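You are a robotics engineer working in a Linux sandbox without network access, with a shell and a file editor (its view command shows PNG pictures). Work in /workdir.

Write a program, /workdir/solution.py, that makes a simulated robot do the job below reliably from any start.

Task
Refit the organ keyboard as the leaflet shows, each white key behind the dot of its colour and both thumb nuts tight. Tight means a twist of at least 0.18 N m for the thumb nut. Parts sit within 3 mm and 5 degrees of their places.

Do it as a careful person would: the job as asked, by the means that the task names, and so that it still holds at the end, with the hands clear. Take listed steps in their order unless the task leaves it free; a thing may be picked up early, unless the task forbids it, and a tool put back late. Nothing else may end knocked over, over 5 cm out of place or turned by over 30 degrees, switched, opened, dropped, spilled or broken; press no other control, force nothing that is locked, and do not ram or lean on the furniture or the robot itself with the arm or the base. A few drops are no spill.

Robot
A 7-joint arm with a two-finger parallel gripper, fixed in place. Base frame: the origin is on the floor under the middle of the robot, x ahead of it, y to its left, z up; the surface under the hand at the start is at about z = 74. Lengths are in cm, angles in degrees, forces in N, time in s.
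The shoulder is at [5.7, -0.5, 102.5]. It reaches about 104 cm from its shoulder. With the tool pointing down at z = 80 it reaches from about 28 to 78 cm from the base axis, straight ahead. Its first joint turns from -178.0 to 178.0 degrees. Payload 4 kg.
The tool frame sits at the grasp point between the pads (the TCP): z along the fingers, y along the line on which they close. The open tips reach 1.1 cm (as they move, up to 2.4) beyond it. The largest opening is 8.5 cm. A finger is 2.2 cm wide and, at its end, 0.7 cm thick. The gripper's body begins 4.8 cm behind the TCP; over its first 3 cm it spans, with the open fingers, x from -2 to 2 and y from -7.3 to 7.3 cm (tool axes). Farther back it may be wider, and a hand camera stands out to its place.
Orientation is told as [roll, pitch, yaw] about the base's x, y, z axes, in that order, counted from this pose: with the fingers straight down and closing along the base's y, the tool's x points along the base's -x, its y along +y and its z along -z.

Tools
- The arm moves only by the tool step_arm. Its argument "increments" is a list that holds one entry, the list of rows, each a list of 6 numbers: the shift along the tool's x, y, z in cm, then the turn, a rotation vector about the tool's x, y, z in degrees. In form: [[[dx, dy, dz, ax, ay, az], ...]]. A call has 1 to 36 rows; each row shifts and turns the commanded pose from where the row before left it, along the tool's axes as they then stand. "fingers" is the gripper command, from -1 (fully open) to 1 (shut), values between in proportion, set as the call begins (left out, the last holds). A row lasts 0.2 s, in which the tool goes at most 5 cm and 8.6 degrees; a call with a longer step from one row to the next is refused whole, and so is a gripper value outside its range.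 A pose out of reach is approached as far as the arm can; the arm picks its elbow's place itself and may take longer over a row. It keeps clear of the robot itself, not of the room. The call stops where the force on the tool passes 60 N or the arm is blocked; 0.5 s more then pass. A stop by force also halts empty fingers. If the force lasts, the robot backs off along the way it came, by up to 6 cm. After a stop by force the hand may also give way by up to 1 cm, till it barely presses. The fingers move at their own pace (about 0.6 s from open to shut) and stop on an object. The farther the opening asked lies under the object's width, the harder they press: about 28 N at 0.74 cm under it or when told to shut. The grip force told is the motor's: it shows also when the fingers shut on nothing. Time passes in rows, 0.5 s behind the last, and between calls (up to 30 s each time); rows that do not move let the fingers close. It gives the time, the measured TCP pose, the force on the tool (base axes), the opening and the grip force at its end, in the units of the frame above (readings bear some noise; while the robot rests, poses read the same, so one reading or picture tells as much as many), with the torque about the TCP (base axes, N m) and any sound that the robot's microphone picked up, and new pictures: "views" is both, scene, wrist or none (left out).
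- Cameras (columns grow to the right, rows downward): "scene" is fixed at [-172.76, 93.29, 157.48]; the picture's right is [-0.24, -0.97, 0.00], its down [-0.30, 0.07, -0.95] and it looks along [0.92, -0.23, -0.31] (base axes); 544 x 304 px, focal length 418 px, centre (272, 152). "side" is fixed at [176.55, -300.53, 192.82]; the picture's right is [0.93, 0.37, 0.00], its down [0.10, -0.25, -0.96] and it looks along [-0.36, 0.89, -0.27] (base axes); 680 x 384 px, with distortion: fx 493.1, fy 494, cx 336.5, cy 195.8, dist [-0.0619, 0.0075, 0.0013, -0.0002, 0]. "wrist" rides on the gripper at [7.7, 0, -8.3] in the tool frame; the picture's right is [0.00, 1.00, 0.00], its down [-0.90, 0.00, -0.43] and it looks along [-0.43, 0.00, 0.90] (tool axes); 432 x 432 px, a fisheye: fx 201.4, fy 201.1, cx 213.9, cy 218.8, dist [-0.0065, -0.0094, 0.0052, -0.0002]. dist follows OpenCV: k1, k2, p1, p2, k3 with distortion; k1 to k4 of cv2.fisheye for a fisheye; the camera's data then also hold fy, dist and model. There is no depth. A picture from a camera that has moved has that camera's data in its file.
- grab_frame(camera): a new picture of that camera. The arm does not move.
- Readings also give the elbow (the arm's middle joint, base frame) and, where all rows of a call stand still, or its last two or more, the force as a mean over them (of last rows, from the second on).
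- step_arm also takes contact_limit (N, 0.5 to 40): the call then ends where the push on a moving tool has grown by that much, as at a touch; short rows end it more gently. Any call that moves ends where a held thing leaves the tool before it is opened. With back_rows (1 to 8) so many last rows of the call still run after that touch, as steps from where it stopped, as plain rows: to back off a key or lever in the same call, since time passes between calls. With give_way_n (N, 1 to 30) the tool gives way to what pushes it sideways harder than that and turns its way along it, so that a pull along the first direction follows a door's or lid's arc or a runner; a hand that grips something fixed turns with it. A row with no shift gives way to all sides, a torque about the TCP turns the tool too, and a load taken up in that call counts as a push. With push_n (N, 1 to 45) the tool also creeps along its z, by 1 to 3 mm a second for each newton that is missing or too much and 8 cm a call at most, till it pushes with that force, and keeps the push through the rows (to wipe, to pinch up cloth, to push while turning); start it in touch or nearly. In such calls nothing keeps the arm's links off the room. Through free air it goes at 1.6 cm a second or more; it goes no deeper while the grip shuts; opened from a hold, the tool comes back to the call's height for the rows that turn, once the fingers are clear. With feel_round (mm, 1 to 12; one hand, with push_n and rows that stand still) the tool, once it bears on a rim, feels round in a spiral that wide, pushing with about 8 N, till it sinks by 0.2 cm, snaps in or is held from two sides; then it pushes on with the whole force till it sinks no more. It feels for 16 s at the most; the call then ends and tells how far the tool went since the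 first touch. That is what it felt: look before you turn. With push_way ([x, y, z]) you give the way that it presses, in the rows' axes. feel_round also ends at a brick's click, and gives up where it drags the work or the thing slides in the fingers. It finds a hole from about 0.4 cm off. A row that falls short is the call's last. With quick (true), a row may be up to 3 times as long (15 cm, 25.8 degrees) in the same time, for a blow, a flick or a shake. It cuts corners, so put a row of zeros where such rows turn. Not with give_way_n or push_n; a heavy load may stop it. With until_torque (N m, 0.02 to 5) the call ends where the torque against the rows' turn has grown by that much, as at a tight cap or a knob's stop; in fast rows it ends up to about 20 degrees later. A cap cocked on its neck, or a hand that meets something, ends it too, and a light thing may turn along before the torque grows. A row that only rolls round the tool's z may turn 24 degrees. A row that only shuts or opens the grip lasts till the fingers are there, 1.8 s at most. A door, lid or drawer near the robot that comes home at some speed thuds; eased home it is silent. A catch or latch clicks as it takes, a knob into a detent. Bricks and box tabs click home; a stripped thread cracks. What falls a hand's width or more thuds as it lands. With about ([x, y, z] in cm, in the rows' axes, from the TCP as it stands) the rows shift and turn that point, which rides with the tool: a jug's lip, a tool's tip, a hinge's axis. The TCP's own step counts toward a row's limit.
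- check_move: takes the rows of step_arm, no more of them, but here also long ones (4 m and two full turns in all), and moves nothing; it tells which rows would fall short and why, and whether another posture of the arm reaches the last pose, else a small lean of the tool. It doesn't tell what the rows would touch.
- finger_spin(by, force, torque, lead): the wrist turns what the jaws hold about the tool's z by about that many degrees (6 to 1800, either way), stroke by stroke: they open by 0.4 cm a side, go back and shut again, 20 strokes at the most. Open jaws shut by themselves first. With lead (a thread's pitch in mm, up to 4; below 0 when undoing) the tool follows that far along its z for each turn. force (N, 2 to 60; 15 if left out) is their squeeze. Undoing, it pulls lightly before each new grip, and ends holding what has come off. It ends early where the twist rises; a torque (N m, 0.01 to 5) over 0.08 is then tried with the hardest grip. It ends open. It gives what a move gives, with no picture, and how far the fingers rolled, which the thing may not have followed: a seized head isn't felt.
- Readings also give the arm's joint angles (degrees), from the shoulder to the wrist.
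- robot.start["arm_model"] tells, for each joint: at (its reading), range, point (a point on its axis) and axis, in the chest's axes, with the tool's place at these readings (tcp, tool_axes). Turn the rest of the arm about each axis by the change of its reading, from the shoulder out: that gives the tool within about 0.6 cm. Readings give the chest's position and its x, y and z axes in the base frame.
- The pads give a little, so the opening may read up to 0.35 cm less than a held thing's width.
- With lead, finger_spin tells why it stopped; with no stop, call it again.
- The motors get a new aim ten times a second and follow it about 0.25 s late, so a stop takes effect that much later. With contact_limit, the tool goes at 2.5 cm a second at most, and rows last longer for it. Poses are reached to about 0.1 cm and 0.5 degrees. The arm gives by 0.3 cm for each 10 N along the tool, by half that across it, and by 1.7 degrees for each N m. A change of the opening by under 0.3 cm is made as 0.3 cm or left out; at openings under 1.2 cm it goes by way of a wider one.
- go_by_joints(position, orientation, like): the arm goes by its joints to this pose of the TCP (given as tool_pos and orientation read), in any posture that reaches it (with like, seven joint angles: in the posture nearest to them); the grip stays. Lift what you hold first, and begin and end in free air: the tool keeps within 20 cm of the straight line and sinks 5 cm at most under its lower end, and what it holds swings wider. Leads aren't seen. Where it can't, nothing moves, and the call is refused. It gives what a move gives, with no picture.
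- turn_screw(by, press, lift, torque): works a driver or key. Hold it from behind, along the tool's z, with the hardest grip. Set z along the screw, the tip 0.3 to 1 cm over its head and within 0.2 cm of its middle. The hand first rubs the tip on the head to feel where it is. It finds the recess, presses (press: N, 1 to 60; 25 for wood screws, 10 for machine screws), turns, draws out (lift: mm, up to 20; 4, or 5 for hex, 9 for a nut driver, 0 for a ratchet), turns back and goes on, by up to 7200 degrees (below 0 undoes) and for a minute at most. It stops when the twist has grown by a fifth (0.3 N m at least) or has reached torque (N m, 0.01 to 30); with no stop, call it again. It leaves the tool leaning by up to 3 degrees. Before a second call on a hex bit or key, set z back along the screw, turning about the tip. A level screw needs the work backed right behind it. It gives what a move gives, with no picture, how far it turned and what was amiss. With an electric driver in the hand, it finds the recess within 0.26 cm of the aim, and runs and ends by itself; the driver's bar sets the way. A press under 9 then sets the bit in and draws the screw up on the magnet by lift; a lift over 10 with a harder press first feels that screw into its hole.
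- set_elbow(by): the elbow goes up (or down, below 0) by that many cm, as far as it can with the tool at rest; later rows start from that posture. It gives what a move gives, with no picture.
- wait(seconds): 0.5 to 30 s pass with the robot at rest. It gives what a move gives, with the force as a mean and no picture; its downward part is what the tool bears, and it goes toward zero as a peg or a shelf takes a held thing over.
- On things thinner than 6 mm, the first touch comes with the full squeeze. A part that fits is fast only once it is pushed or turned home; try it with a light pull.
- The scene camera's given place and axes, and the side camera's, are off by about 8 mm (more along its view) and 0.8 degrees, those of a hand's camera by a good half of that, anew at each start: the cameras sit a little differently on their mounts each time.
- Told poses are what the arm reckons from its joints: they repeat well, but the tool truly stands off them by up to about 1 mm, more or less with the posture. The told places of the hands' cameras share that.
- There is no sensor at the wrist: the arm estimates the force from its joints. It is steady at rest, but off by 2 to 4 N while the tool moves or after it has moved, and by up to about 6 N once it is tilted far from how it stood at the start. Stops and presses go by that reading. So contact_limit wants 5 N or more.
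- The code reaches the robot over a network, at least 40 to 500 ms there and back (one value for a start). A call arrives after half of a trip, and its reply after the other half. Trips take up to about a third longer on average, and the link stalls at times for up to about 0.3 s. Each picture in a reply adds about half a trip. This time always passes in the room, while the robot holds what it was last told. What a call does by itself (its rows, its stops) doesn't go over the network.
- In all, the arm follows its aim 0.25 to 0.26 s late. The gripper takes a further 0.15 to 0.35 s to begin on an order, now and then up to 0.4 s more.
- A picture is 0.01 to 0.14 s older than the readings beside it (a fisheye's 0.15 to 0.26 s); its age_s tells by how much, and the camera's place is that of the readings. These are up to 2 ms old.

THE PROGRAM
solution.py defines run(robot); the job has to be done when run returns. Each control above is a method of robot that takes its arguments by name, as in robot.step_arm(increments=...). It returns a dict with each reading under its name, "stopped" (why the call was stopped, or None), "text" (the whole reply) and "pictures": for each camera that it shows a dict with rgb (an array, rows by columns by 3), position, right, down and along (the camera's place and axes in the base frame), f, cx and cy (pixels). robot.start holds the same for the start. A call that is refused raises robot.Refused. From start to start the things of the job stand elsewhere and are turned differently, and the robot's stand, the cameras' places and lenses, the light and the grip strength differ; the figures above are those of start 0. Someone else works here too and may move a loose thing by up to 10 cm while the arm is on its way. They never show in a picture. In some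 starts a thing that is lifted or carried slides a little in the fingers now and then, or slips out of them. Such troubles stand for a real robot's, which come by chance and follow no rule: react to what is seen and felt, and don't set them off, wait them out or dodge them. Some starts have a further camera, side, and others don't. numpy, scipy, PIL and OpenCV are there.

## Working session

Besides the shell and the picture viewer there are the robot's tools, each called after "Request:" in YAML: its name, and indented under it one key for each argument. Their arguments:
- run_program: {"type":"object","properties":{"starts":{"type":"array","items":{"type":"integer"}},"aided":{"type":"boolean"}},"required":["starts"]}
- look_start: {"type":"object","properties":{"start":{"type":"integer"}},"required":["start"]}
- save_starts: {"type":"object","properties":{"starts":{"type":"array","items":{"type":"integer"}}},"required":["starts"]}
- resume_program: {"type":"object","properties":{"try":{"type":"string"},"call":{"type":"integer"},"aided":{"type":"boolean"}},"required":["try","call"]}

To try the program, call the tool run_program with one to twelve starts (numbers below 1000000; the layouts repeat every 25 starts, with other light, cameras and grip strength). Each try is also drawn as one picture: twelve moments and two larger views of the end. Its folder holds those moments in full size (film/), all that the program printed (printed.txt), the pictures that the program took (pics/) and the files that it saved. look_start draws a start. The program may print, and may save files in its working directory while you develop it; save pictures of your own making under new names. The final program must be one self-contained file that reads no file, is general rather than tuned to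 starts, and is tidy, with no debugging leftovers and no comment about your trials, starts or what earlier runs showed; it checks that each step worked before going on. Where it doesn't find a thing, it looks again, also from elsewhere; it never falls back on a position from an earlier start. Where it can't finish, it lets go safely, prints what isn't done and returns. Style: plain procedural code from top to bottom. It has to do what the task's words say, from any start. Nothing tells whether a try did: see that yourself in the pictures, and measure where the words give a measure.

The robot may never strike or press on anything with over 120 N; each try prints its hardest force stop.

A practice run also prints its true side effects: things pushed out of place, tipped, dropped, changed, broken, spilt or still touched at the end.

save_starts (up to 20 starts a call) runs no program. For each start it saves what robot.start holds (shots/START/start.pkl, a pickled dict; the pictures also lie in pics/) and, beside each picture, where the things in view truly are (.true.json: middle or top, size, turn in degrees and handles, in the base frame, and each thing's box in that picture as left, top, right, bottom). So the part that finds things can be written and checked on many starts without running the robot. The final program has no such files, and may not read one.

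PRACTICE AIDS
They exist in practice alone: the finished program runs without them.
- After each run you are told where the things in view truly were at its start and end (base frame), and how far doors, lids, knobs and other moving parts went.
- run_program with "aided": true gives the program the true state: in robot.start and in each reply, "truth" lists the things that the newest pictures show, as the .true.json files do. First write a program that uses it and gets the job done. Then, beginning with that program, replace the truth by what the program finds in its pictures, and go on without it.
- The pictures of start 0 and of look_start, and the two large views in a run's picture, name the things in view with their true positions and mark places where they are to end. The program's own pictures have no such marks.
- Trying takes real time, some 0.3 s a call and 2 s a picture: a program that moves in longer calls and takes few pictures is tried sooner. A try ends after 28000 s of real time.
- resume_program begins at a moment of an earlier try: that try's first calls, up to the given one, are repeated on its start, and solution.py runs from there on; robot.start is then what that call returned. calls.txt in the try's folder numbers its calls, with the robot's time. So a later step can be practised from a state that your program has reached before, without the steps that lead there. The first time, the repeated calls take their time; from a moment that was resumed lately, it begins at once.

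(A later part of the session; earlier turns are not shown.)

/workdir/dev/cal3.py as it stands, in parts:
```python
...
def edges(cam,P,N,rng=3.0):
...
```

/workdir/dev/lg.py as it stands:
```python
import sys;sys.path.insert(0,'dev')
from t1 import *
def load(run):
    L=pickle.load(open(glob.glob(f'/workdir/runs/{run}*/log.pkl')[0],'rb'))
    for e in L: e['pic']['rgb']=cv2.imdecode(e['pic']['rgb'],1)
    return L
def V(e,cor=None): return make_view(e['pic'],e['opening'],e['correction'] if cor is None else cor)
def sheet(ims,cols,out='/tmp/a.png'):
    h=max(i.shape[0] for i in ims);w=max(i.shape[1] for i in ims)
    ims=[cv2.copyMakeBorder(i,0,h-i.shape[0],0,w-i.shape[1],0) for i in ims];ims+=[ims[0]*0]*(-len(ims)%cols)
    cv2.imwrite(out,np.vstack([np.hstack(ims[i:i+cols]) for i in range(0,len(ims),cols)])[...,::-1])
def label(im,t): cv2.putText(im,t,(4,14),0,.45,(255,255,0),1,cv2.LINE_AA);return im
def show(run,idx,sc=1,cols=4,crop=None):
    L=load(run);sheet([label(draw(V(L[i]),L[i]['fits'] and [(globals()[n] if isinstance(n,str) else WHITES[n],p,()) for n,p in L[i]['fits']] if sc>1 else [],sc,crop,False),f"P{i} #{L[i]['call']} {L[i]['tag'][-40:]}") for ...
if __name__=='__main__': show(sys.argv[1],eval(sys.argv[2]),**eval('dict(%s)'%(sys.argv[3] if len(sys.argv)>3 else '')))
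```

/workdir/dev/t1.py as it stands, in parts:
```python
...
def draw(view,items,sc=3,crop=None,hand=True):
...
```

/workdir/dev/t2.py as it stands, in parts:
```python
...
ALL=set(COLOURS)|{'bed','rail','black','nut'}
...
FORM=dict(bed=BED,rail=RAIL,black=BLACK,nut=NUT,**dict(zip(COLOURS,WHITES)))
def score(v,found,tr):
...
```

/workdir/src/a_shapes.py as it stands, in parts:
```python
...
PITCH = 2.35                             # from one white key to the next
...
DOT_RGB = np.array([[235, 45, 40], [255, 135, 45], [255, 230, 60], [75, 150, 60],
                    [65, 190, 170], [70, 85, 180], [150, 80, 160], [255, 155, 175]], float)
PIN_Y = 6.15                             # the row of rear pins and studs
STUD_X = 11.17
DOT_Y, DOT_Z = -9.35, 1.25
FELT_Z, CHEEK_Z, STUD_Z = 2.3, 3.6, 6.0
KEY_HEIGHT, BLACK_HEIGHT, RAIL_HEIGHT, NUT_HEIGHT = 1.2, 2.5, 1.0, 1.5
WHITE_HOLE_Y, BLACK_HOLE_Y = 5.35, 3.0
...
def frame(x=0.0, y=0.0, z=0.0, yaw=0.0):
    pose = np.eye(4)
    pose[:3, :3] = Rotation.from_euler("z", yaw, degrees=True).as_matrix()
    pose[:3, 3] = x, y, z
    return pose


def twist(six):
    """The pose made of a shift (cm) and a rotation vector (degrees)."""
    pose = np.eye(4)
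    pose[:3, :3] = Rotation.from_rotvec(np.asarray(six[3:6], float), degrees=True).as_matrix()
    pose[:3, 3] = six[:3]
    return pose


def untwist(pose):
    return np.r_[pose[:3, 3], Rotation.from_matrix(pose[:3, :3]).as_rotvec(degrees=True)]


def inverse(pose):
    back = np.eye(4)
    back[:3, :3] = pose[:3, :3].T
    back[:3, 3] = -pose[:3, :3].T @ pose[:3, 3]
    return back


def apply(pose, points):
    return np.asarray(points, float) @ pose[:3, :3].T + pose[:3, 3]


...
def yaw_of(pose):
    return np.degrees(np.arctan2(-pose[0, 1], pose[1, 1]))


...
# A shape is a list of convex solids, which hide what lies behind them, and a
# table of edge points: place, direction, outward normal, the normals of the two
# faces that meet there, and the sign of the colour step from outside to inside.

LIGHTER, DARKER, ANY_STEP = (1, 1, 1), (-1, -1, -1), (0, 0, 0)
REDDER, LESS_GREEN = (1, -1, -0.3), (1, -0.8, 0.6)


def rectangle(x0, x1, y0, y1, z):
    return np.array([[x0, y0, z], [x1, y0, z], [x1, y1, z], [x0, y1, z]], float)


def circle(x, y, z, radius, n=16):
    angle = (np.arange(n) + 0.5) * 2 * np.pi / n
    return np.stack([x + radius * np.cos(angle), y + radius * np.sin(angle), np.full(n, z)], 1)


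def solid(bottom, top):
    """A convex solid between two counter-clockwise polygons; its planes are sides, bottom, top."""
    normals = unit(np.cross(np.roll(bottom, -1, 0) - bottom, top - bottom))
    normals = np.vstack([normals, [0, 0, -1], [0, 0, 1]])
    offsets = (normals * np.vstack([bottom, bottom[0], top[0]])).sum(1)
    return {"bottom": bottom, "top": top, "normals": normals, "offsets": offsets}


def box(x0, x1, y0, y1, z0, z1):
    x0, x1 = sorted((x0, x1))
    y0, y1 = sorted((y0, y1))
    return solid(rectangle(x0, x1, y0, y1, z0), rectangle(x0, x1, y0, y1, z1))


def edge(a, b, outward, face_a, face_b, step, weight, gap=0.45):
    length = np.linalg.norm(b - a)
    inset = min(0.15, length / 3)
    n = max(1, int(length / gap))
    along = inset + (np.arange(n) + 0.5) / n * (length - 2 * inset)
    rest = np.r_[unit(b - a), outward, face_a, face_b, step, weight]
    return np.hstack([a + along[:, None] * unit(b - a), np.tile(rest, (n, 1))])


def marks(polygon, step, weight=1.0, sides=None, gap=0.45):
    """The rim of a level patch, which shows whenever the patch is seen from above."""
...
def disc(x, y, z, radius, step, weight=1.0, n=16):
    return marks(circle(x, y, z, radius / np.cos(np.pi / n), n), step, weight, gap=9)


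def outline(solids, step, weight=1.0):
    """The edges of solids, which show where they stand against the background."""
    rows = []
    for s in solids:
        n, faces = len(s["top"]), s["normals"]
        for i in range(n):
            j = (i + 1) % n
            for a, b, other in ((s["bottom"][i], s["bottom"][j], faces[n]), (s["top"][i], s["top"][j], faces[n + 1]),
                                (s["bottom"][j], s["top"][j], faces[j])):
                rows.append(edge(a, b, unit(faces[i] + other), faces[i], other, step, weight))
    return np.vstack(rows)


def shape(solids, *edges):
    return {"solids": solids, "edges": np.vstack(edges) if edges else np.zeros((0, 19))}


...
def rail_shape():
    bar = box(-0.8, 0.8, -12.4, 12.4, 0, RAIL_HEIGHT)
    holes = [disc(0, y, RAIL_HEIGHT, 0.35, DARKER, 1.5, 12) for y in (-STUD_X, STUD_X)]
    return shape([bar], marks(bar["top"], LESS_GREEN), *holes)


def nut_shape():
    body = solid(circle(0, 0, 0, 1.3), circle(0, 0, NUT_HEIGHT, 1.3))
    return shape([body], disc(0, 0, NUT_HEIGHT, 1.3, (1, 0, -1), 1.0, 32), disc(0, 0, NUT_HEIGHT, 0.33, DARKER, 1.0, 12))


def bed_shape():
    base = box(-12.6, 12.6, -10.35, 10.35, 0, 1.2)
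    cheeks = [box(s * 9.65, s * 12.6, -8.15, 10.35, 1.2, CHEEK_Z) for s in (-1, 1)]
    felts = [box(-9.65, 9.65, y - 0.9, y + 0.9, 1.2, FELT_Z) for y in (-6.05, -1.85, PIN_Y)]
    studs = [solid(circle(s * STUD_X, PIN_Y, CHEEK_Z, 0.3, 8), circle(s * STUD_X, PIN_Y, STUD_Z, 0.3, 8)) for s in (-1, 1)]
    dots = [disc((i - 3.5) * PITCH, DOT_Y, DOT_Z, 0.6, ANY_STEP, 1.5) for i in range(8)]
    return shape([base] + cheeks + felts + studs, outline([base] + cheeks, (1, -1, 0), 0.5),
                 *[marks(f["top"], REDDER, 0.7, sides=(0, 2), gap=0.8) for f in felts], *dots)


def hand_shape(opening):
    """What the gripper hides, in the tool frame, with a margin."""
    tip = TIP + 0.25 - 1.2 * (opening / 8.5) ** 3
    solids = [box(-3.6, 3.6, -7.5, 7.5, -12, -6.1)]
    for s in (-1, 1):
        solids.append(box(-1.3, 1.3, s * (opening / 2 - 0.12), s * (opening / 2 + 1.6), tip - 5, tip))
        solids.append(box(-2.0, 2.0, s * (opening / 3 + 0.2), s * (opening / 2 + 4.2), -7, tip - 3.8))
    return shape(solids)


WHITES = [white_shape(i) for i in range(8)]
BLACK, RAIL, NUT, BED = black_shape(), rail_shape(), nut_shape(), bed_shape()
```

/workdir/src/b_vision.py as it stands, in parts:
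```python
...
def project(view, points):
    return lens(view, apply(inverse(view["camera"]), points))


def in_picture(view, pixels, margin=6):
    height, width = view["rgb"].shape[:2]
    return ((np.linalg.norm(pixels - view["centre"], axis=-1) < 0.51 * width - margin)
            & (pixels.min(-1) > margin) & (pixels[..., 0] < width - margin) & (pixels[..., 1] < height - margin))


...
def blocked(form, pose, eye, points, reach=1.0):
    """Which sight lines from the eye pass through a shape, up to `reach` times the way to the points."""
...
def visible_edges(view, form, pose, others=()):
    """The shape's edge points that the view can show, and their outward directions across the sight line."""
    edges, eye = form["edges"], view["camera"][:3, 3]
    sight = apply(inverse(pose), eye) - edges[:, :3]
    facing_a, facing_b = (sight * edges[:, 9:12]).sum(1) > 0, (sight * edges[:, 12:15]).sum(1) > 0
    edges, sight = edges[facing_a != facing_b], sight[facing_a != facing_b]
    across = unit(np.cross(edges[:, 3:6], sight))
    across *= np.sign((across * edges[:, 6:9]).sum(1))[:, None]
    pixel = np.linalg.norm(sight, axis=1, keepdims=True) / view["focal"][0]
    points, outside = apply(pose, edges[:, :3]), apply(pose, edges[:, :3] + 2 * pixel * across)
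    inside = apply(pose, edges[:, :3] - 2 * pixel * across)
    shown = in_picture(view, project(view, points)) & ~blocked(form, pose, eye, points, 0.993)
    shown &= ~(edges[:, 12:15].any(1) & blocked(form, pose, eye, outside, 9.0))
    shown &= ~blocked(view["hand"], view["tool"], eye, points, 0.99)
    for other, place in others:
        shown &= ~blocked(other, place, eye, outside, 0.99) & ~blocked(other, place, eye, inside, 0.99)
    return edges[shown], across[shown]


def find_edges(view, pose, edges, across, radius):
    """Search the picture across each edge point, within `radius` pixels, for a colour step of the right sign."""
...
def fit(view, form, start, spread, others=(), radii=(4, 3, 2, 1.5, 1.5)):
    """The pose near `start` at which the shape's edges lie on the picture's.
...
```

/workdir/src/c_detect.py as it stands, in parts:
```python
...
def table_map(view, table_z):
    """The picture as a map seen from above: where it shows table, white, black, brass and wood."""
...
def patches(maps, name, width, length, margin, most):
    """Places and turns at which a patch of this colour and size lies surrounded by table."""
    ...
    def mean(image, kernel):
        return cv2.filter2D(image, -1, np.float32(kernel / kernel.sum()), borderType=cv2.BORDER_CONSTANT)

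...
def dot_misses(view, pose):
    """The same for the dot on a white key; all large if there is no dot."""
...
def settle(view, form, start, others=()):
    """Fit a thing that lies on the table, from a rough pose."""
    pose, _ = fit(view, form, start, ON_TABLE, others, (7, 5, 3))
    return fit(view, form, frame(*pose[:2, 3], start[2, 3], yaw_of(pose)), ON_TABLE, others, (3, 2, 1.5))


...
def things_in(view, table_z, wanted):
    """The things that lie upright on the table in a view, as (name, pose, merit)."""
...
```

```bash
cd /workdir && python3 - <<'E'
s=open('src/a_shapes.py').read()
s=s.replace("""PIN_Y = 6.15                             # the row of rear pins and studs
STUD_X = 11.17
DOT_Y, DOT_Z = -9.35, 1.25
FELT_Z, CHEEK_Z, STUD_Z = 2.3, 3.6, 6.0
""","""PIN_Y = 6.12                             # the row of rear pins and studs
STUD_X = 11.15
DOT_Y, DOT_Z = -9.3, 1.49
BASE_Z, FELT_Z, CHEEK_Z, STUD_Z = 1.45, 2.44, 3.74, 6.0
""")
s=s.replace("""# table of edge points: place, direction, outward normal, the normals of the two
# faces that meet there, and the sign of the colour step from outside to inside.

LIGHTER, DARKER, ANY_STEP = (1, 1, 1), (-1, -1, -1), (0, 0, 0)
REDDER, LESS_GREEN = (1, -1, -0.3), (1, -0.8, 0.6)
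""","""# table of edge points: place, direction, outward normal, the normals of the two
# faces that meet there, the colour step from outside to inside, a weight, and
# whether the edge shows only against the background.

LIGHTER, DARKER = (1, 1, 1), (-1, -1, -1)
TO_FELT, TO_WOOD, TO_METAL, TO_BRASS = (1, -1.8, 0), (1, -0.8, 0), (0.5, 0, 1), (1, -0.3, -1)
WOOD_RGB = np.array([150, 85, 50])
""")
s=s.replace("def edge(a, b, outward, face_a, face_b, step, weight, gap=0.45):","def edge(a, b, outward, face_a, face_b, step, weight, gap=0.45, skyline=False):")
s=s.replace("face_a, face_b, step, weight]","face_a, face_b, step, weight, skyline]")
s=s.replace('''def outline(solids, step, weight=1.0):
    """The edges of solids, which show where they stand against the background."""''','''def outline(solids, step, weight=1.0, skyline=True, gap=0.45):
    """The edges of solids, which show where they bound them in the picture."""''')
s=s.replace("faces[i], other, step, weight))","faces[i], other, step, weight, gap, skyline))")
s=s.replace("np.zeros((0, 19))","np.zeros((0, 20))")
s=s.replace('marks(bar["top"], LESS_GREEN)','marks(bar["top"], TO_METAL)').replace("1.3, (1, 0, -1), 1.0, 32)","1.3, TO_BRASS, 1.0, 32)")
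a=s.index("def bed_shape");b=s.index("def hand_shape")
s=s[:a]+'''def bed_shape():
    base = box(-12.56, 12.56, -10.37, 10.27, 0, 1.37)
    cheeks = [box(s * 9.65, s * 12.56, -8.16, 10.27, 1.37, 3.67) for s in (-1, 1)]
    felts = [box(-9.65, 9.65, y - 0.9, y + 0.9, 2.3, FELT_Z) for y in (-5.98, -1.78, PIN_Y)]
    studs = [solid(circle(s * STUD_X, PIN_Y, 3.67, 0.27), circle(s * STUD_X, PIN_Y, 5.85, 0.27)) for s in (-1, 1)]
    dots = [disc((i - 3.5) * PITCH, DOT_Y, DOT_Z, 0.6, DOT_RGB[i] - WOOD_RGB, 1.5) for i in range(8)]
    along_felts = outline(felts, TO_FELT, 0.6, False, 0.6)
    return shape([base] + cheeks + felts + studs, outline([base] + cheeks, TO_WOOD, 0.7),
                 along_felts[abs(along_felts[:, 3]) > 0.9], outline(studs, TO_METAL, 0.5, False), *dots)


'''+s[b:]
open('src/a_shapes.py','w').write(s)
s=open('src/b_vision.py').read()
s=s.replace("shown &= ~(edges[:, 12:15].any(1) & blocked(form, pose, eye, outside, 9.0))","shown &= ~((edges[:, 19] > 0) & blocked(form, pose, eye, outside, 9.0))")
open('src/b_vision.py','w').write(s)
E
cat > dev/t3.py <<'E'
import sys;sys.path.insert(0,'dev')
from lg import *
from t2 import score,FORM,ALL
import time
def tr_of(L):
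    T={}
    for e in L[:9]:
        for t in e['truth'] or []: T[(t['name'],tuple(t['centre']))]=t
    out=[]
    for t in T.values():
        n=t['name'];n={'key bed':'bed','key rail':'rail','black key':'black','thumb nut':'nut'}.get(n,n.split()[0])
        out.append((n,frame(*t['centre'][:2],74,t['yaw']+(90 if n=='rail' else 0))))
    return out
def cal(L):
    b=[p for n,p in tr_of(L) if n=='bed'][0];vs=[]
    for i in range(9,15):
        v=V(L[i]);p,sh=fit(v,BED,b,[.5,.5,.5,1,1,1],(),(9,7,5,3,2));p,sh=fit(v,BED,p,[.5,.5,.5,1,1,1]);vs.append((v,p,sh))
    def res(z): return np.concatenate([untwist(inverse(frame(z[6],z[7],74,z[8]))@v['told']@twist(z[:6])@inverse(v['camera'])@p)/[.05,.05,.05,.2,.2,.1] for v,p,_ in vs])
    z=least_squares(res,np.r_[np.zeros(6),b[:2,3],yaw_of(b)]).x;print(z,[round(v[2],2) for v in vs],abs(res(z)).max())
    return twist(z[:6])
if __name__=='__main__':
  for run in sys.argv[1:]:
    L=load(run);c=cal(L);tr=tr_of(L)
    for i in range(1,9):
        v=V(L[i],c);t=time.time();found=things_in(v,74,ALL);print(run,i,'%.1fs'%(time.time()-t),*score(v,found,tr))
E
sed -i "s#glob.glob(f'/workdir/runs/{run}\*/log.pkl')\[0\]#f'/workdir/runs/{run}/log.pkl'#" dev/lg.py
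(python3 dev/t3.py 008_start10 008_start19 > /tmp/o1 &  python3 dev/t3.py 008_start2 008_start18 > /tmp/o2; wait); cat /tmp/o1 /tmp/o2
```

```text
[ -0.814   0.445   0.099  -0.292   1.101  -2.593  44.001  42.97  -37.358] [0.86, 0.82, 0.86, 0.84, 0.89, 0.91] 0.5735813351004937
008_start10 1 0.0s 0 []
008_start10 2 4.4s 0 []
008_start10 3 4.6s 0 ['BAD blue d=1.4 dy=3 m=0.75', 'BAD red d=1.4 dy=3 m=0.72', 'BAD black d=1.3 dy=3 m=0.78', 'MISS blue dist=16 share=0.28', 'MISS black dist=18 share=1.00']
008_start10 4 4.6s 2 ['BAD yellow d=1.1 dy=3 m=0.60', 'BAD rail d=2.3 dy=4 m=0.61', 'BAD black d=1.1 dy=3 m=0.58', 'BAD black d=1.5 dy=3 m=0.65', 'BAD nut d=1.8 dy=0 m=0.62', 'MISS yellow dist=10 share=0.79', 'MISS pink dist=9 share=0.82', 'MISS black dist=22 share=0.81', 'MISS black dist=21 share=0.88', 'MISS nut dist=26 share=0.23']
008_start10 5 4.9s 4 ['BAD bed d=1.2 dy=3 m=0.69', 'BAD black d=1.7 dy=3 m=0.48', 'BAD black d=1.3 dy=4 m=0.72', 'BAD nut d=2.1 dy=0 m=0.49', 'BAD nut d=1.5 dy=0 m=0.53', 'MISS pink dist=15 share=0.84', 'MISS black dist=24 share=0.96', 'MISS nut dist=24 share=0.77']
008_start10 6 5.3s 3 ['BAD orange d=1.1 dy=4 m=0.78', 'BAD purple d=1.5 dy=4 m=0.75', 'BAD teal d=1.3 dy=3 m=0.76', 'BAD red d=1.5 dy=3 m=0.66', 'BAD blue d=1.6 dy=3 m=0.62', 'BAD black d=1.9 dy=2 m=0.58', 'BAD black d=1.9 dy=3 m=0.61', 'BAD black d=2.2 dy=-177 m=0.64', 'BAD black d=1.7 dy=2 m=0.71', 'MISS orange dist=12 share=0.98', 'MISS teal dist=17 share=0.60', 'MISS purple dist=22 share=0.66', 'MISS pink dist=30 share=0.89']
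008_start10 7 5.1s 3 ['BAD bed d=1.2 dy=3 m=0.57', 'BAD green d=1.2 dy=3 m=0.75', 'BAD yellow d=1.6 dy=3 m=0.54', 'BAD black d=1.9 dy=4 m=0.71', 'BAD black d=1.6 dy=3 m=0.56', 'BAD black d=1.4 dy=3 m=0.66', 'MISS green dist=17 share=0.60', 'MISS black dist=25 share=0.91', 'MISS black dist=30 share=0.82', 'MISS black dist=32 share=0.99']
008_start10 8 4.9s 1 ['BAD green d=1.1 dy=3 m=0.71', 'BAD teal d=1.1 dy=2 m=0.61', 'BAD black d=1.8 dy=4 m=0.52', 'MISS teal dist=25 share=0.86']
[-1.024  0.488  0.595 -0.381  2.389 -4.923 43.519 46.738 57.623] [0.92, 0.89, 0.88, 0.89, 0.88, 0.9] 1.2650073824419308
008_start19 1 0.0s 0 []
008_start19 2 4.5s 0 []
008_start19 3 4.6s 0 ['BAD blue d=2.1 dy=5 m=0.72', 'BAD black d=2.5 dy=6 m=0.73', 'MISS blue dist=14 share=0.24', 'MISS black dist=19 share=0.23']
008_start19 4 5.2s 0 ['BAD red d=1.3 dy=6 m=0.77', 'BAD blue d=0.7 dy=5 m=0.77', 'BAD black d=1.6 dy=5 m=0.75', 'BAD black d=2.5 dy=5 m=0.59', 'BAD nut d=8.2 dy=0 m=0.57', 'MISS red dist=8 share=0.38', 'MISS yellow dist=13 share=0.13', 'MISS blue dist=5 share=0.96', 'MISS pink dist=6 share=0.61', 'MISS black dist=18 share=0.97', 'MISS black dist=21 share=0.51']
008_start19 5 5.7s 0 ['BAD bed d=2.5 dy=5 m=0.60', 'BAD red d=0.9 dy=6 m=0.78', 'BAD yellow d=0.7 dy=5 m=0.65', 'BAD blue d=1.1 dy=5 m=0.75', 'BAD rail d=2.0 dy=6 m=0.79', 'BAD black d=1.9 dy=6 m=0.74', 'BAD black d=2.4 dy=-174 m=0.57', 'BAD nut d=8.3 dy=0 m=0.54', 'BAD nut d=2.7 dy=0 m=0.57', 'MISS red dist=16 share=0.99', 'MISS yellow dist=6 share=0.84', 'MISS blue dist=20 share=0.63', 'MISS pink dist=10 share=0.77', 'MISS black dist=21 share=0.86', 'MISS rail dist=14 share=0.19', 'MISS nut dist=26 share=0.23']
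008_start19 6 5.9s 0 ['BAD bed d=1.7 dy=6 m=0.66', 'BAD orange d=2.3 dy=6 m=0.78', 'BAD yellow d=1.1 dy=5 m=0.62', 'BAD red d=2.3 dy=6 m=0.69', 'BAD blue d=2.6 dy=6 m=0.65', 'BAD rail d=0.8 dy=6 m=0.79', 'BAD black d=3.6 dy=6 m=0.46', 'BAD black d=2.9 dy=4 m=0.72', 'BAD black d=3.6 dy=6 m=0.46', 'BAD black d=3.6 dy=6 m=0.46', 'MISS bed dist=17 share=0.87', 'MISS red dist=31 share=0.61', 'MISS orange dist=18 share=0.22', 'MISS yellow dist=20 share=0.67', 'MISS pink dist=25 share=0.72', 'MISS rail dist=8 share=1.00']
008_start19 7 5.9s 0 ['BAD bed d=2.2 dy=6 m=0.50', 'BAD purple d=1.9 dy=6 m=0.78', 'BAD orange d=2.0 dy=5 m=0.60', 'BAD teal d=1.5 dy=5 m=0.63', 'BAD green d=2.6 dy=5 m=0.74', 'BAD yellow d=2.6 dy=6 m=0.53', 'BAD rail d=1.1 dy=6 m=0.76', 'BAD black d=3.3 dy=6 m=0.54', 'BAD black d=2.7 dy=5 m=0.63', 'BAD black d=3.3 dy=6 m=0.54', 'MISS orange dist=22 share=0.19', 'MISS green dist=22 share=0.51', 'MISS teal dist=10 share=0.52', 'MISS purple dist=14 share=0.54', 'MISS black dist=27 share=0.67', 'MISS black dist=33 share=0.52']
008_start19 8 5.4s 0 ['BAD purple d=1.3 dy=6 m=0.74', 'BAD orange d=2.8 dy=6 m=0.53', 'BAD black d=3.1 dy=6 m=0.53', 'MISS green dist=23 share=0.34', 'MISS teal dist=17 share=0.96', 'MISS purple dist=17 share=0.96', 'MISS black dist=32 share=0.36']
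[   0.447    0.527   -0.102   -0.294   -0.744    1.774   53.666   10.75  -101.326] [0.92, 0.86, 0.89, 0.83, 0.9, 0.92] 0.9948645882428048
008_start2 1 4.8s 2 ['BAD yellow d=1.0 dy=-3 m=0.61', 'BAD black d=0.4 dy=177 m=0.75', 'MISS black dist=0 share=0.92']
008_start2 2 4.7s 5 ['BAD nut d=10.1 dy=0 m=0.61', 'MISS pink dist=5 share=0.79', 'MISS black dist=16 share=0.77']
008_start2 3 4.9s 6 ['BAD black d=1.0 dy=-2 m=0.66', 'BAD nut d=9.4 dy=0 m=0.59', 'MISS pink dist=13 share=0.78', 'MISS black dist=31 share=0.93']
008_start2 4 5.0s 7 ['BAD blue d=1.4 dy=-2 m=0.64', 'BAD black d=1.1 dy=-2 m=0.54', 'BAD black d=1.0 dy=-2 m=0.57']
008_start2 5 5.0s 9 []
008_start2 6 4.9s 4 ['BAD bed d=1.2 dy=-3 m=0.51', 'MISS teal dist=17 share=0.90']
008_start2 7 4.9s 2 ['BAD orange d=1.2 dy=-2 m=0.66', 'BAD teal d=1.0 dy=-2 m=0.62', 'BAD green d=1.0 dy=-2 m=0.71', 'BAD black d=1.6 dy=-1 m=0.67', 'MISS green dist=33 share=0.99', 'MISS teal dist=33 share=0.90']
008_start2 8 4.8s 0 ['BAD black d=1.3 dy=-2 m=0.63']
[ -0.48    0.047   0.842   0.019   3.006  -4.988  47.432  38.884 -36.57 ] [0.88, 0.85, 0.91, 0.84, 0.91, 0.93] 1.5843560109247905
008_start18 1 0.0s 0 []
008_start18 2 3.3s 0 []
008_start18 3 4.0s 0 ['BAD blue d=2.8 dy=6 m=0.78', 'BAD pink d=2.3 dy=6 m=0.74', 'BAD red d=2.3 dy=5 m=0.79', 'BAD yellow d=2.8 dy=6 m=0.61', 'BAD black d=2.1 dy=6 m=0.61', 'MISS red dist=14 share=0.29', 'MISS pink dist=14 share=0.27', 'MISS black dist=16 share=0.20']
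008_start18 4 4.2s 0 ['BAD blue d=2.0 dy=6 m=0.77', 'BAD yellow d=1.2 dy=6 m=0.65', 'BAD red d=1.2 dy=6 m=0.76', 'BAD rail d=2.4 dy=6 m=0.76', 'BAD black d=3.0 dy=6 m=0.57', 'BAD black d=1.9 dy=6 m=0.59', 'MISS red dist=11 share=0.96', 'MISS yellow dist=4 share=0.85', 'MISS blue dist=19 share=0.35', 'MISS pink dist=5 share=0.77', 'MISS black dist=23 share=0.54', 'MISS black dist=26 share=0.49']
008_start18 5 4.3s 0 ['BAD bed d=1.9 dy=6 m=0.70', 'BAD yellow d=0.8 dy=6 m=0.63', 'BAD orange d=2.8 dy=6 m=0.77', 'BAD red d=1.9 dy=6 m=0.75', 'BAD rail d=1.3 dy=6 m=0.77', 'BAD black d=2.9 dy=6 m=0.68', 'BAD black d=3.2 dy=7 m=0.52', 'BAD nut d=8.1 dy=0 m=0.54', 'BAD nut d=4.0 dy=0 m=0.51', 'MISS bed dist=12 share=0.90', 'MISS red dist=25 share=0.63', 'MISS orange dist=19 share=0.54', 'MISS yellow dist=14 share=0.83', 'MISS pink dist=20 share=0.66', 'MISS black dist=31 share=0.44', 'MISS rail dist=11 share=0.97']
008_start18 6 4.8s 0 ['BAD bed d=1.6 dy=6 m=0.71', 'BAD purple d=2.6 dy=6 m=0.76', 'BAD orange d=1.2 dy=6 m=0.81', 'BAD teal d=2.0 dy=6 m=0.72', 'BAD yellow d=2.3 dy=6 m=0.53', 'BAD red d=3.4 dy=6 m=0.62', 'BAD rail d=1.2 dy=6 m=0.76', 'BAD black d=3.1 dy=5 m=0.66', 'BAD black d=3.0 dy=5 m=0.56', 'BAD black d=4.8 dy=6 m=0.39', 'BAD black d=4.8 dy=6 m=0.39', 'BAD black d=4.8 dy=6 m=0.39', 'BAD nut d=4.4 dy=0 m=0.40', 'MISS orange dist=4 share=1.00', 'MISS yellow dist=30 share=0.61', 'MISS teal dist=12 share=0.41', 'MISS purple dist=18 share=0.55', 'MISS black dist=27 share=0.53', 'MISS black dist=25 share=0.63', 'MISS rail dist=17 share=0.81']
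008_start18 7 4.4s 0 ['BAD bed d=2.8 dy=7 m=0.48', 'BAD purple d=1.2 dy=6 m=0.79', 'BAD orange d=0.6 dy=6 m=0.58', 'BAD teal d=1.0 dy=6 m=0.79', 'BAD green d=1.8 dy=6 m=0.77', 'BAD black d=2.6 dy=6 m=0.56', 'BAD black d=3.1 dy=6 m=0.65', 'BAD black d=3.2 dy=6 m=0.58', 'MISS orange dist=13 share=0.80', 'MISS green dist=14 share=0.54', 'MISS teal dist=11 share=0.98', 'MISS purple dist=10 share=0.62', 'MISS black dist=26 share=0.53', 'MISS black dist=27 share=0.31']
008_start18 8 4.1s 0 ['BAD purple d=1.6 dy=6 m=0.51', 'BAD orange d=2.1 dy=6 m=0.55', 'BAD rail d=35.7 dy=83 m=0.52', 'BAD black d=3.3 dy=5 m=0.48', 'MISS orange dist=28 share=0.46', 'MISS teal dist=26 share=0.75', 'MISS purple dist=22 share=0.35']
```

```bash
cd /workdir && sed -i 's/for i in range(9,15):/for i in range(9,21):/; s/print(z,\[round(v\[2\],2) for v in vs\],abs(res(z)).max())/print(z,abs(res(z)).max())/' dev/t3.py && (python3 dev/t3.py 008_start10 008_start19 > /tmp/o1 &  python3 dev/t3.py 008_start2 008_start18 > /tmp/o2; wait); cat /tmp/o1 /tmp/o2 | grep -v "\[\]" | sed 's/008_start//; s/dist=//g; s/share=//g' | cut -c1-250
```

```text
[ -0.395   0.404   0.095  -0.306  -0.29    0.13   44.008  42.973 -40.408] 0.8211681443018595
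10 4 5.5s 6 ['MISS pink 8 0.82']
10 5 5.5s 9 ['MISS pink 15 0.84']
10 6 5.7s 11 ['BAD black d=0.2 dy=-179 m=0.64', 'MISS pink 30 0.89']
[-0.344  0.461  0.583 -0.297 -0.033  0.042 43.524 46.747 52.107] 1.4402169363891115
19 4 4.9s 4 ['BAD nut d=10.8 dy=0 m=0.55', 'MISS yellow 13 0.69', 'MISS pink 6 0.77']
19 5 5.2s 7 ['BAD black d=0.3 dy=-179 m=0.54', 'BAD nut d=10.7 dy=0 m=0.52', 'MISS pink 10 0.77']
19 6 5.6s 8 ['MISS pink 25 0.85']
19 7 5.6s 9 ['BAD pink d=6.8 dy=6 m=0.27']
19 8 5.3s 2 ['MISS green 22 0.94']
[  0.186   0.485  -0.105  -0.342   0.151  -0.186  53.673  10.75  -99.162] 1.2954811027352489
2 1 5.7s 3 ['BAD black d=0.2 dy=180 m=0.76', 'MISS black 0 0.93']
2 2 5.4s 5 ['BAD nut d=9.2 dy=0 m=0.61', 'MISS pink 4 0.79', 'MISS black 16 0.77']
2 3 5.7s 7 ['BAD rail d=29.6 dy=87 m=0.48', 'BAD nut d=9.2 dy=0 m=0.56', 'MISS pink 13 0.78']
2 5 5.9s 8 ['BAD rail d=1.6 dy=-0 m=0.64', 'BAD black d=0.1 dy=-180 m=0.59', 'BAD nut d=1.2 dy=0 m=0.30']
2 6 5.4s 5 ['MISS teal 17 0.90']
[  0.281   0.001   0.839  -0.097   0.411   0.337  47.436  38.9   -42.48 ] 2.121762585051119
18 2 3.5s 0 ['BAD black d=0.8 dy=-177 m=0.55']
18 4 3.9s 6 ['MISS pink 5 0.77']
18 5 4.2s 8 ['BAD nut d=7.5 dy=0 m=0.54', 'MISS pink 20 0.89']
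18 8 4.1s 4 ['BAD rail d=34.1 dy=77 m=0.53']
```

```bash
cd /workdir && cat > dev/t4.py <<'E'
from t3 import *
L=load('008_start10');c=cal(L);tr=tr_of(L);ims=[]
def around(v,q,sc=5,h=90):
    x,y=431-project(v,q[:3,3]).astype(int);return (max(x-h,0),max(y-h,0),x+h,y+h)
q=[p for n,p in tr if n=='pink'][0];v=V(L[4],c);p,sh=settle(v,WHITES[7],q);print(sh,dot_misses(v,p),patches(table_map(v,74),'white',1.2,17.9,.8,12),untwist(q))
ims.append(draw(v,[(WHITES[7],p,())],4,around(v,p),False))
for i in (11,12,21):
    v=V(L[i],c);q=min([p for n,p in tr if n=='black'],key=lambda p:np.linalg.norm(p[:3,3]-v['camera'][:3,3]));p,sh=settle(v,BLACK,q);print(sh,settle(v,BLACK,q@frame(yaw=180))[1])
    ims.append(draw(v,[(BLACK,p,())],4,around(v,p),False))
sheet(ims,2)
E
python3 dev/t4.py
```

```text
[ -0.395   0.404   0.095  -0.306  -0.29    0.13   44.008  42.973 -40.408] 0.8211681443018595
0.816 [10.366 10.844 11.079 11.375 11.409 10.871  9.821  9.822] [(np.float64(53.96967897388215), np.float64(21.452967397447246), 136.0), (np.float64(30.969678973882147), np.float64(26.202967397447246), 40.0), (np.float64(60.46967897388215), np.float64(12.452967397447246), 136.0), (np.float64(49.96967897388215), np.float64(24.202967397447246), 128.0), (np.float64(57.46967897388215), np.float64(17.202967397447246), 136.0), (np.float64(52.46967897388215), np.float64(22.702967397447246), 152.0)] [ 54.1  21.5  74.    0.    0.  -46. ]
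0.4782608695652174 0.43478260869565216
0.6875 0.6296296296296297
0.8 0.5
```

View /tmp/a.png

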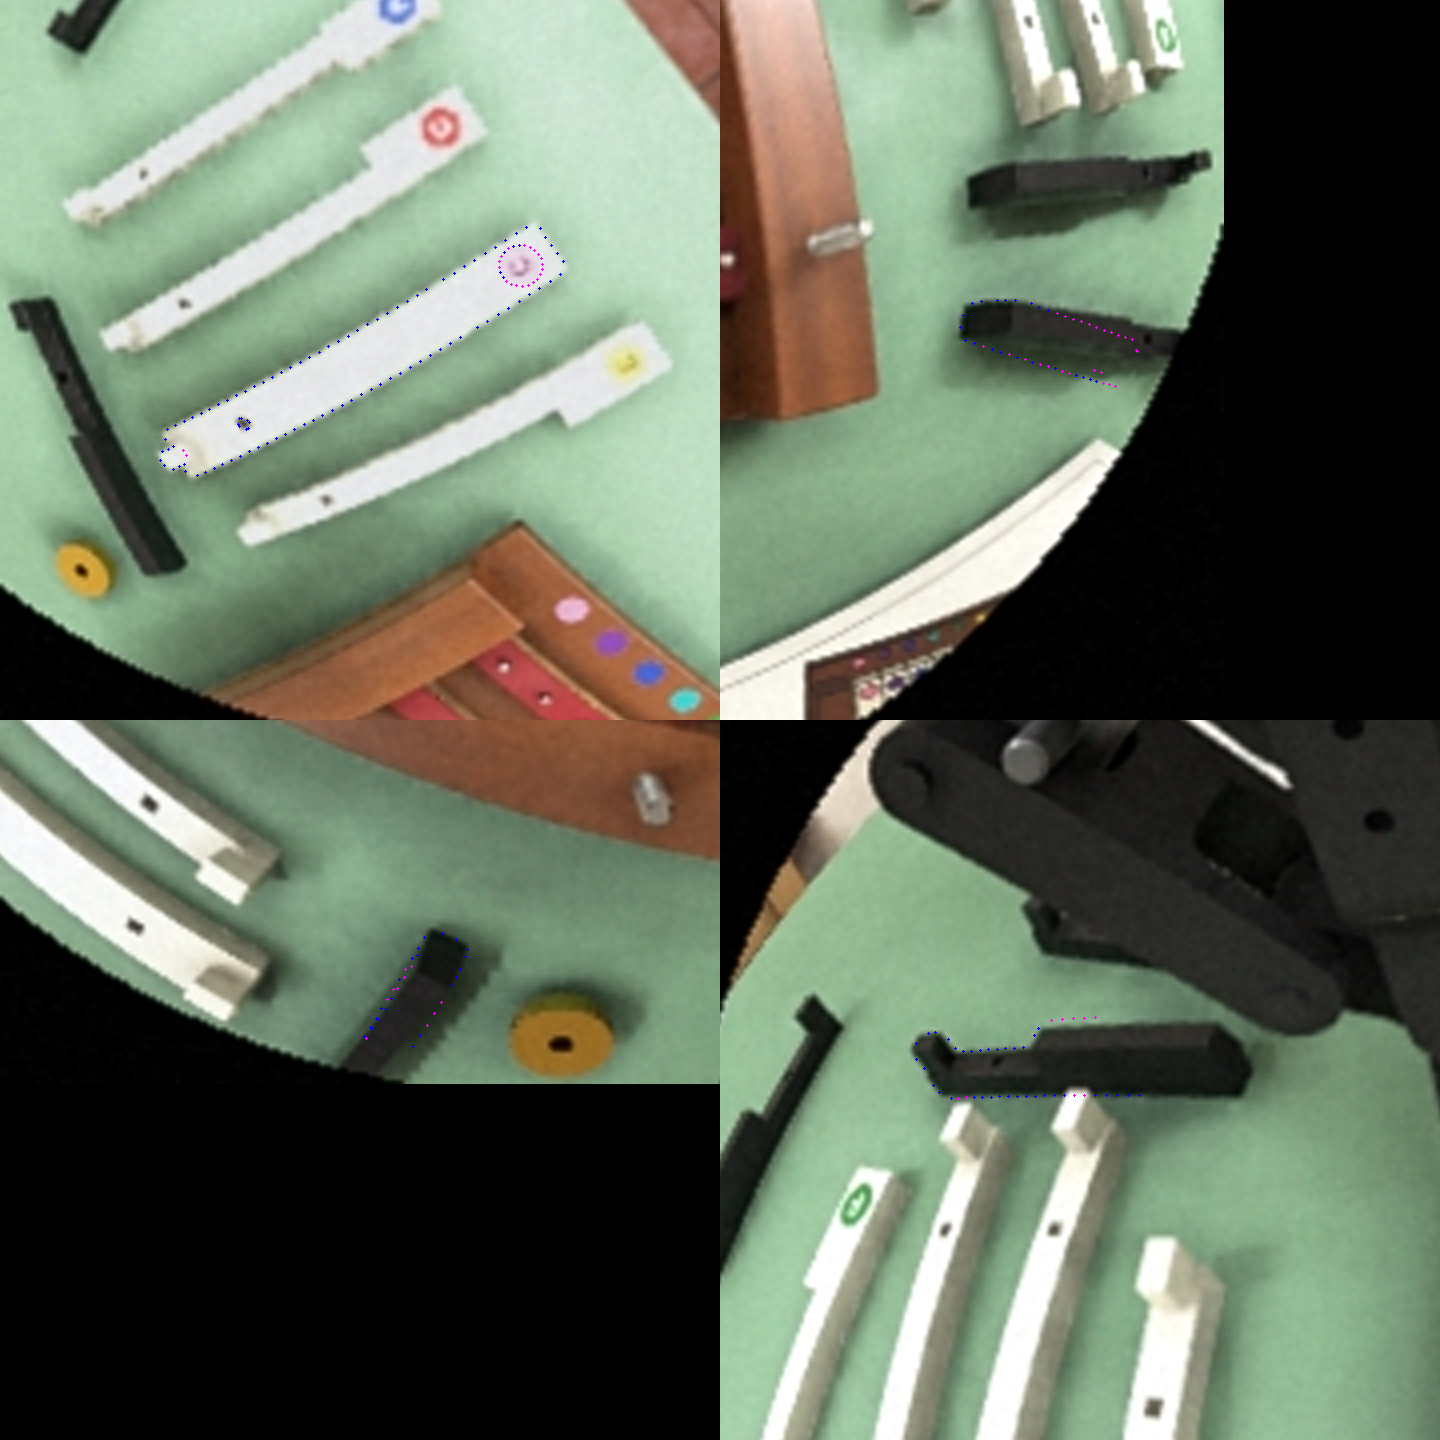

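```bash
cd /workdir && python3 - <<'E'
import sys;sys.path.insert(0,'dev')
from lg import *
S={r:pickle.load(open(f'runs/{r}_start20/shots.pkl','rb')) for r in('005','006','007')}
print([(i,s['tag']) for i,s in enumerate(S['006'])][22:]);print([(i,s['tag']) for i,s in enumerate(S['007'])])
def im(r,i,c,sc=3):
    a=S[r][i]['pictures']['wrist']['rgb'][::-1,::-1][c[1]:c[3],c[0]:c[2]].astype(float)
    a=(255*(a/255)**.6).astype(np.uint8)
    return label(cv2.resize(a,None,fx=sc,fy=sc,interpolation=cv2.INTER_CUBIC),f'{r} {i}')
sheet([im('005',41,(166,130,266,370)),im('005',21,(166,130,266,370)),im('006',29,(166,70,266,310)),im('006',27,(166,70,266,310)),im('006',25,(60,70,360,310))],5)
a=cv2.imread('/tmp/a.png');cv2.imwrite('/tmp/a.png',np.hstack([a[:,i*900:i*900+300] for i in range(4)]+[a[:,3600:]]))
E
```

```text
[(22, 'tilt'), (23, 'rel'), (24, 'after'), (25, 'side'), (26, 'side'), (27, 'pre'), (28, 'grip'), (29, 'lift'), (30, 'tilt'), (31, 'rel'), (32, 'after'), (33, 'side'), (34, 'pre'), (35, 'grip'), (36, 'lift'), (37, 'tilt'), (38, 'rel'), (39, 'after')]
[(0, 'pre'), (1, 'grip'), (2, 'lift'), (3, 'tilt'), (4, 'rel'), (5, 'after'), (6, 'side'), (7, 'side'), (8, 'side'), (9, 'side'), (10, 'pre'), (11, 'grip'), (12, 'lift'), (13, 'tilt'), (14, 'rel'), (15, 'after'), (16, 'side'), (17, 'side'), (18, 'side'), (19, 'side')]
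```

View /tmp/a.png

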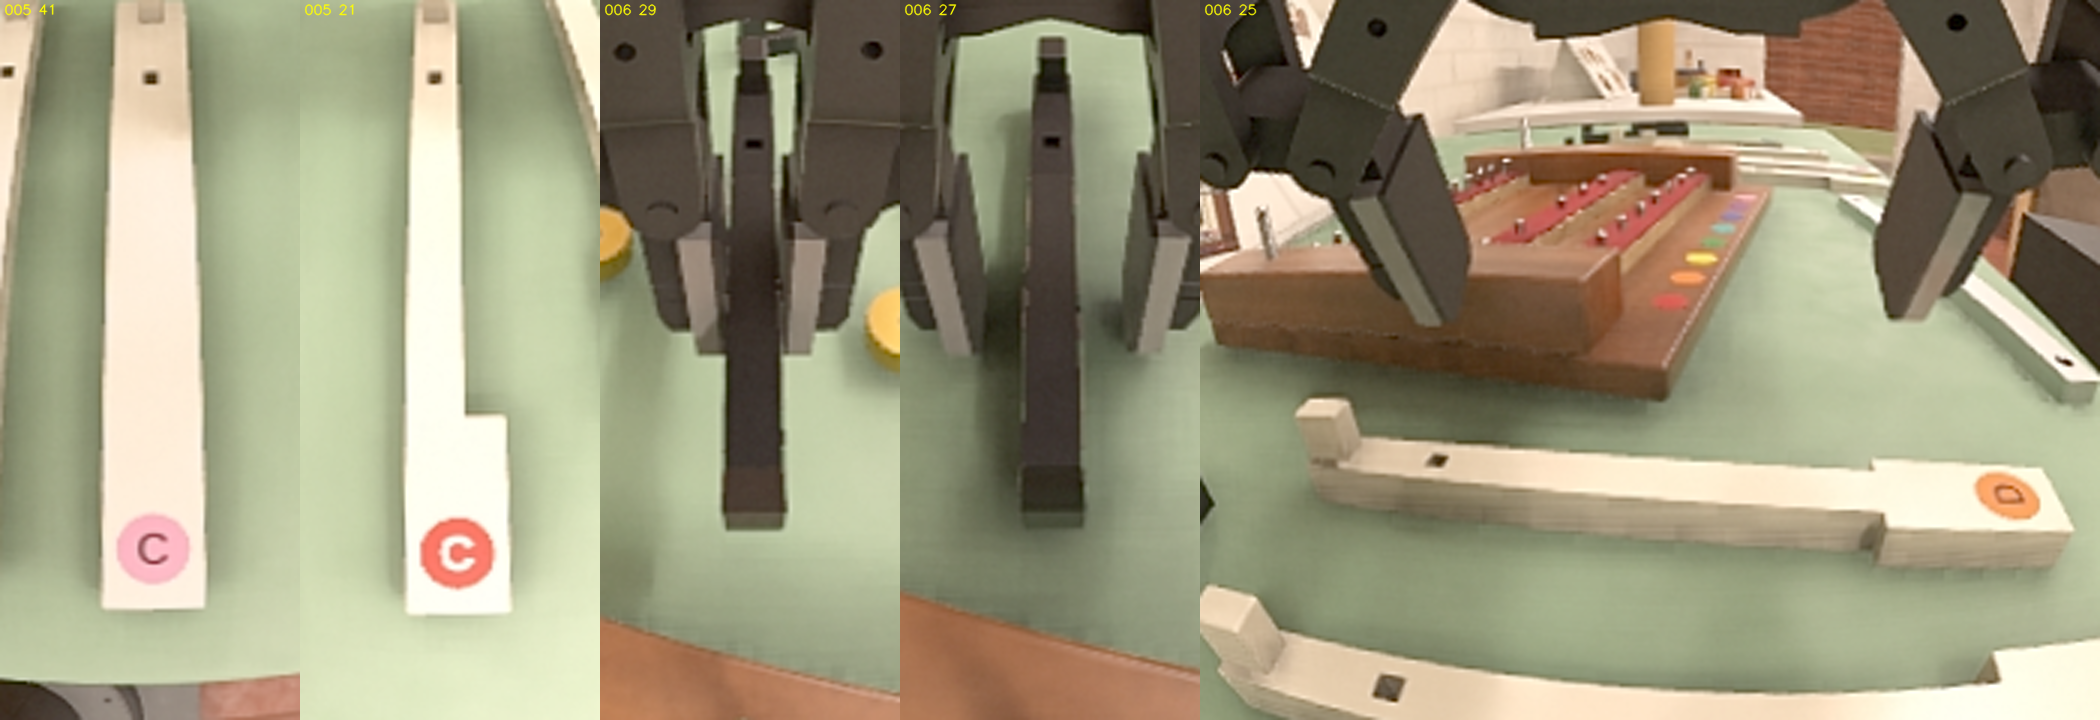

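```bash
cd /workdir && cat > dev/ba2.py <<'E'
from t3 import *
def adjust(par,build,views,spread,radii=(2,2,1.5,1.5,1.2,1.2),least=.6):
    names=list(par);x=np.array([par[k] for k in names])+np.random.RandomState(0).rand(len(names))*.002;x0=x.copy()
    def model(x):
        m=build(type('P',(),dict(zip(names,x))));m['edges']=np.c_[m['edges'],np.arange(len(m['edges']))];return m
    for rad in radii:
        M=model(x);D=[(model(x+1e-6*e)['edges'][:,:3]-M['edges'][:,:3])/1e-6 for e in np.eye(len(x))]
        H=np.eye(len(x))/.2**2;g=(x-x0)/.2**2;R=[];n_used=0
        for v,p0 in views:
            p,sh=fit(v,M,p0,spread)
            if sh<least: continue
            e,a=visible_edges(v,M,p)
            if len(e)<12: continue
            n_used+=1;t,n,w=find_edges(v,p,e,a,rad);ids=e[:,-1].astype(int)
            f=lambda P,q:((project(v,apply(q,P))-t)*n).sum(1)
            r=f(e[:,:3],p);A=np.stack([(f(e[:,:3]+1e-4*d[ids],p)-r)/1e-4 for d in D],1);B=np.stack([(f(e[:,:3],p@twist(1e-4*k))-r)/1e-4 for k in np.eye(6)],1)
            W=(w/.5)**2/(1+(r/(.4*rad))**2);Pr=np.diag(np.array(spread,float)**-2);Bi=np.linalg.inv(B.T@(W[:,None]*B)+Pr);AB=A.T@(W[:,None]*B)
            H+=A.T@(W[:,None]*A)-AB@Bi@AB.T;g+=A.T@(W*r)-AB@Bi@(B.T@(W*r)+Pr@untwist(inverse(p0)@p));R.append(r[w>.2])
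        x=x-np.linalg.solve(H,g)
    print(n_used,'views',np.median(abs(np.concatenate(R))).round(2),{k:'%.3f~%.3f'%(a,s) for k,a,s in zip(names,x,np.sqrt(np.diag(np.linalg.inv(H))))})
def black(p):
    s=[box(-p.hw,p.hw,-p.L,p.L,0,p.hb),solid(rectangle(-p.hw,p.hw,-p.L,p.yr,p.hb),rectangle(-p.tw,p.tw,p.yt,p.yr2,p.hr)),box(-p.kw,p.kw,p.ky,p.L,p.hb,p.kz)]
    return shape(s,outline(s,DARKER))
BP=dict(hw=.56,L=6.6,hb=1.2,yr=.45,yr2=.45,tw=.45,yt=-6.0,hr=2.25,kw=.4,ky=5.4,kz=2.5)
def nut(p):
    s=[solid(circle(0,0,0,p.r,24),circle(0,0,p.h,p.r,24))]
    return shape(s,outline(s,TO_BRASS),disc(0,0,p.h,p.hr,DARKER,1,12))
def rail(p):
    bar=box(-p.hw,p.hw,-p.L,p.L,0,p.h)
    return shape([bar],marks(bar['top'],TO_METAL),*[disc(0,s*p.y,p.h,p.r,DARKER,1.5,12) for s in(-1,1)])
def white(p):
    x=0
    corners=[(-p.hw,-p.L),(p.hw,-p.L),(p.hw,p.ys),(p.sw,p.ys),(p.sw,p.L),(-p.sw,p.L),(-p.sw,p.ys),(-p.hw,p.ys)]
    top=np.array([[a,b,p.h] for a,b in corners]);so=[box(-p.hw,p.hw,-p.L,p.ys,0,p.h),box(-p.sw,p.sw,p.ys,p.L,0,p.h),box(-p.kw,p.kw,p.ky,p.L,p.h,p.kz)]
    return shape(so,marks(top,LIGHTER),marks(so[2]['top'],LIGHTER,gap=.3),marks(rectangle(-p.o,p.o,p.oy-p.o,p.oy+p.o,p.h),DARKER,1.5,gap=.2),disc(0,p.dy,p.h+.03,p.dr,DARKER,1.3,24))
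if __name__=='__main__':
    VS={}
    for run in('008_start10','008_start19','008_start2','008_start18'):
        L=load(run);c=cal(L)
        for n,q in tr_of(L):
            for e in L[1:]:
                v=V(e,c);P=apply(q,FORM[n]['edges'][:,:3])
                if n!='bed' and np.linalg.norm(q[:3,3]-v['camera'][:3,3])<33 and (in_picture(v,project(v,P))&~blocked(v['hand'],v['tool'],v['camera'][:3,3],P)).mean()>.9: VS.setdefault(n,[]).append((v,q))
    sp=[.3,.3,.03,.1,.1,2]
    adjust(BP,black,VS['black'],sp)
    adjust(dict(r=1.3,h=1.5,hr=.33),nut,VS['nut'],[.1,.1,.03,.1,.1,.1],least=.4)
    adjust(dict(hw=.8,L=12.4,h=1,y=11.15,r=.35),rail,VS['rail'],sp)
    adjust(dict(hw=1.125,L=8.95,h=1.2,ys=-4.45,sw=.655,kw=.4,ky=7.75,kz=2.5,o=.24,oy=5.35,dy=-7.55,dr=.8),white,VS['orange'],sp)
E
python3 dev/ba2.py | tail -4
```

```text
18 views 0.08 {'hw': '0.543~0.006', 'L': '6.557~0.015', 'hb': '1.129~0.021', 'yr': '0.439~0.169', 'yr2': '0.571~0.040', 'tw': '0.492~0.018', 'yt': '-6.170~0.050', 'hr': '2.120~0.026', 'kw': '0.369~0.012', 'ky': '5.382~0.042', 'kz': '2.434~0.025'}
11 views 0.16 {'r': '1.273~0.007', 'h': '1.216~0.018', 'hr': '0.290~0.007'}
5 views 0.1 {'hw': '0.795~0.005', 'L': '12.381~0.062', 'h': '0.962~0.087', 'y': '11.093~0.055', 'r': '0.358~0.004'}
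14 views 0.11 {'hw': '1.125~0.005', 'L': '8.933~0.023', 'h': '1.187~0.048', 'ys': '-4.434~0.018', 'sw': '0.666~0.003', 'kw': '0.401~0.007', 'ky': '7.628~0.024', 'kz': '2.453~0.046', 'o': '0.221~0.004', 'oy': '5.339~0.017', 'dy': '-7.521~0.021', 'dr': '0.783~0.004'}
```

```bash
cd /workdir && grep -o '"name": "thumb nut"[^}]*' shots/2/pics/*wrist.true.json shots/20/pics/*scene.true.json | head -2; python3 - <<'E'
import sys;sys.path.insert(0,'dev')
from lg import *
S={r:pickle.load(open(f'runs/{r}_start20/shots.pkl','rb')) for r in('005','006','007')}
ims=[]
for r,i in (('006',34),('006',35),('006',36),('006',37),('006',39),('005',20)):
    a=S[r][i]['pictures']['wrist']['rgb'][::-1,::-1]
    c=(146,110,286,250) if r=='006' else (250,110,390,250)
    ims.append(label(cv2.resize(a[c[1]:c[3],c[0]:c[2]],None,fx=4,fy=4,interpolation=cv2.INTER_CUBIC),f"{r} {i} {S[r][i]['tag']} {S[r][i]['grip_width']}"))
sheet(ims,3)
E
```

```text
shots/2/pics/000_wrist.true.json:"name": "thumb nut", "centre": [66.9, -10.3, 74.7], "size": [2.6, 2.6, 1.5], "yaw": -14.0, "tilt": 0, "foot_top_z": [74.0, 75.5], "box": [73, 262, 82, 272]
shots/20/pics/000_scene.true.json:"name": "thumb nut", "centre": [50.6, -18.4, 74.7], "size": [2.6, 2.6, 1.5], "yaw": 64.0, "tilt": 0, "foot_top_z": [74.0, 75.5]
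```

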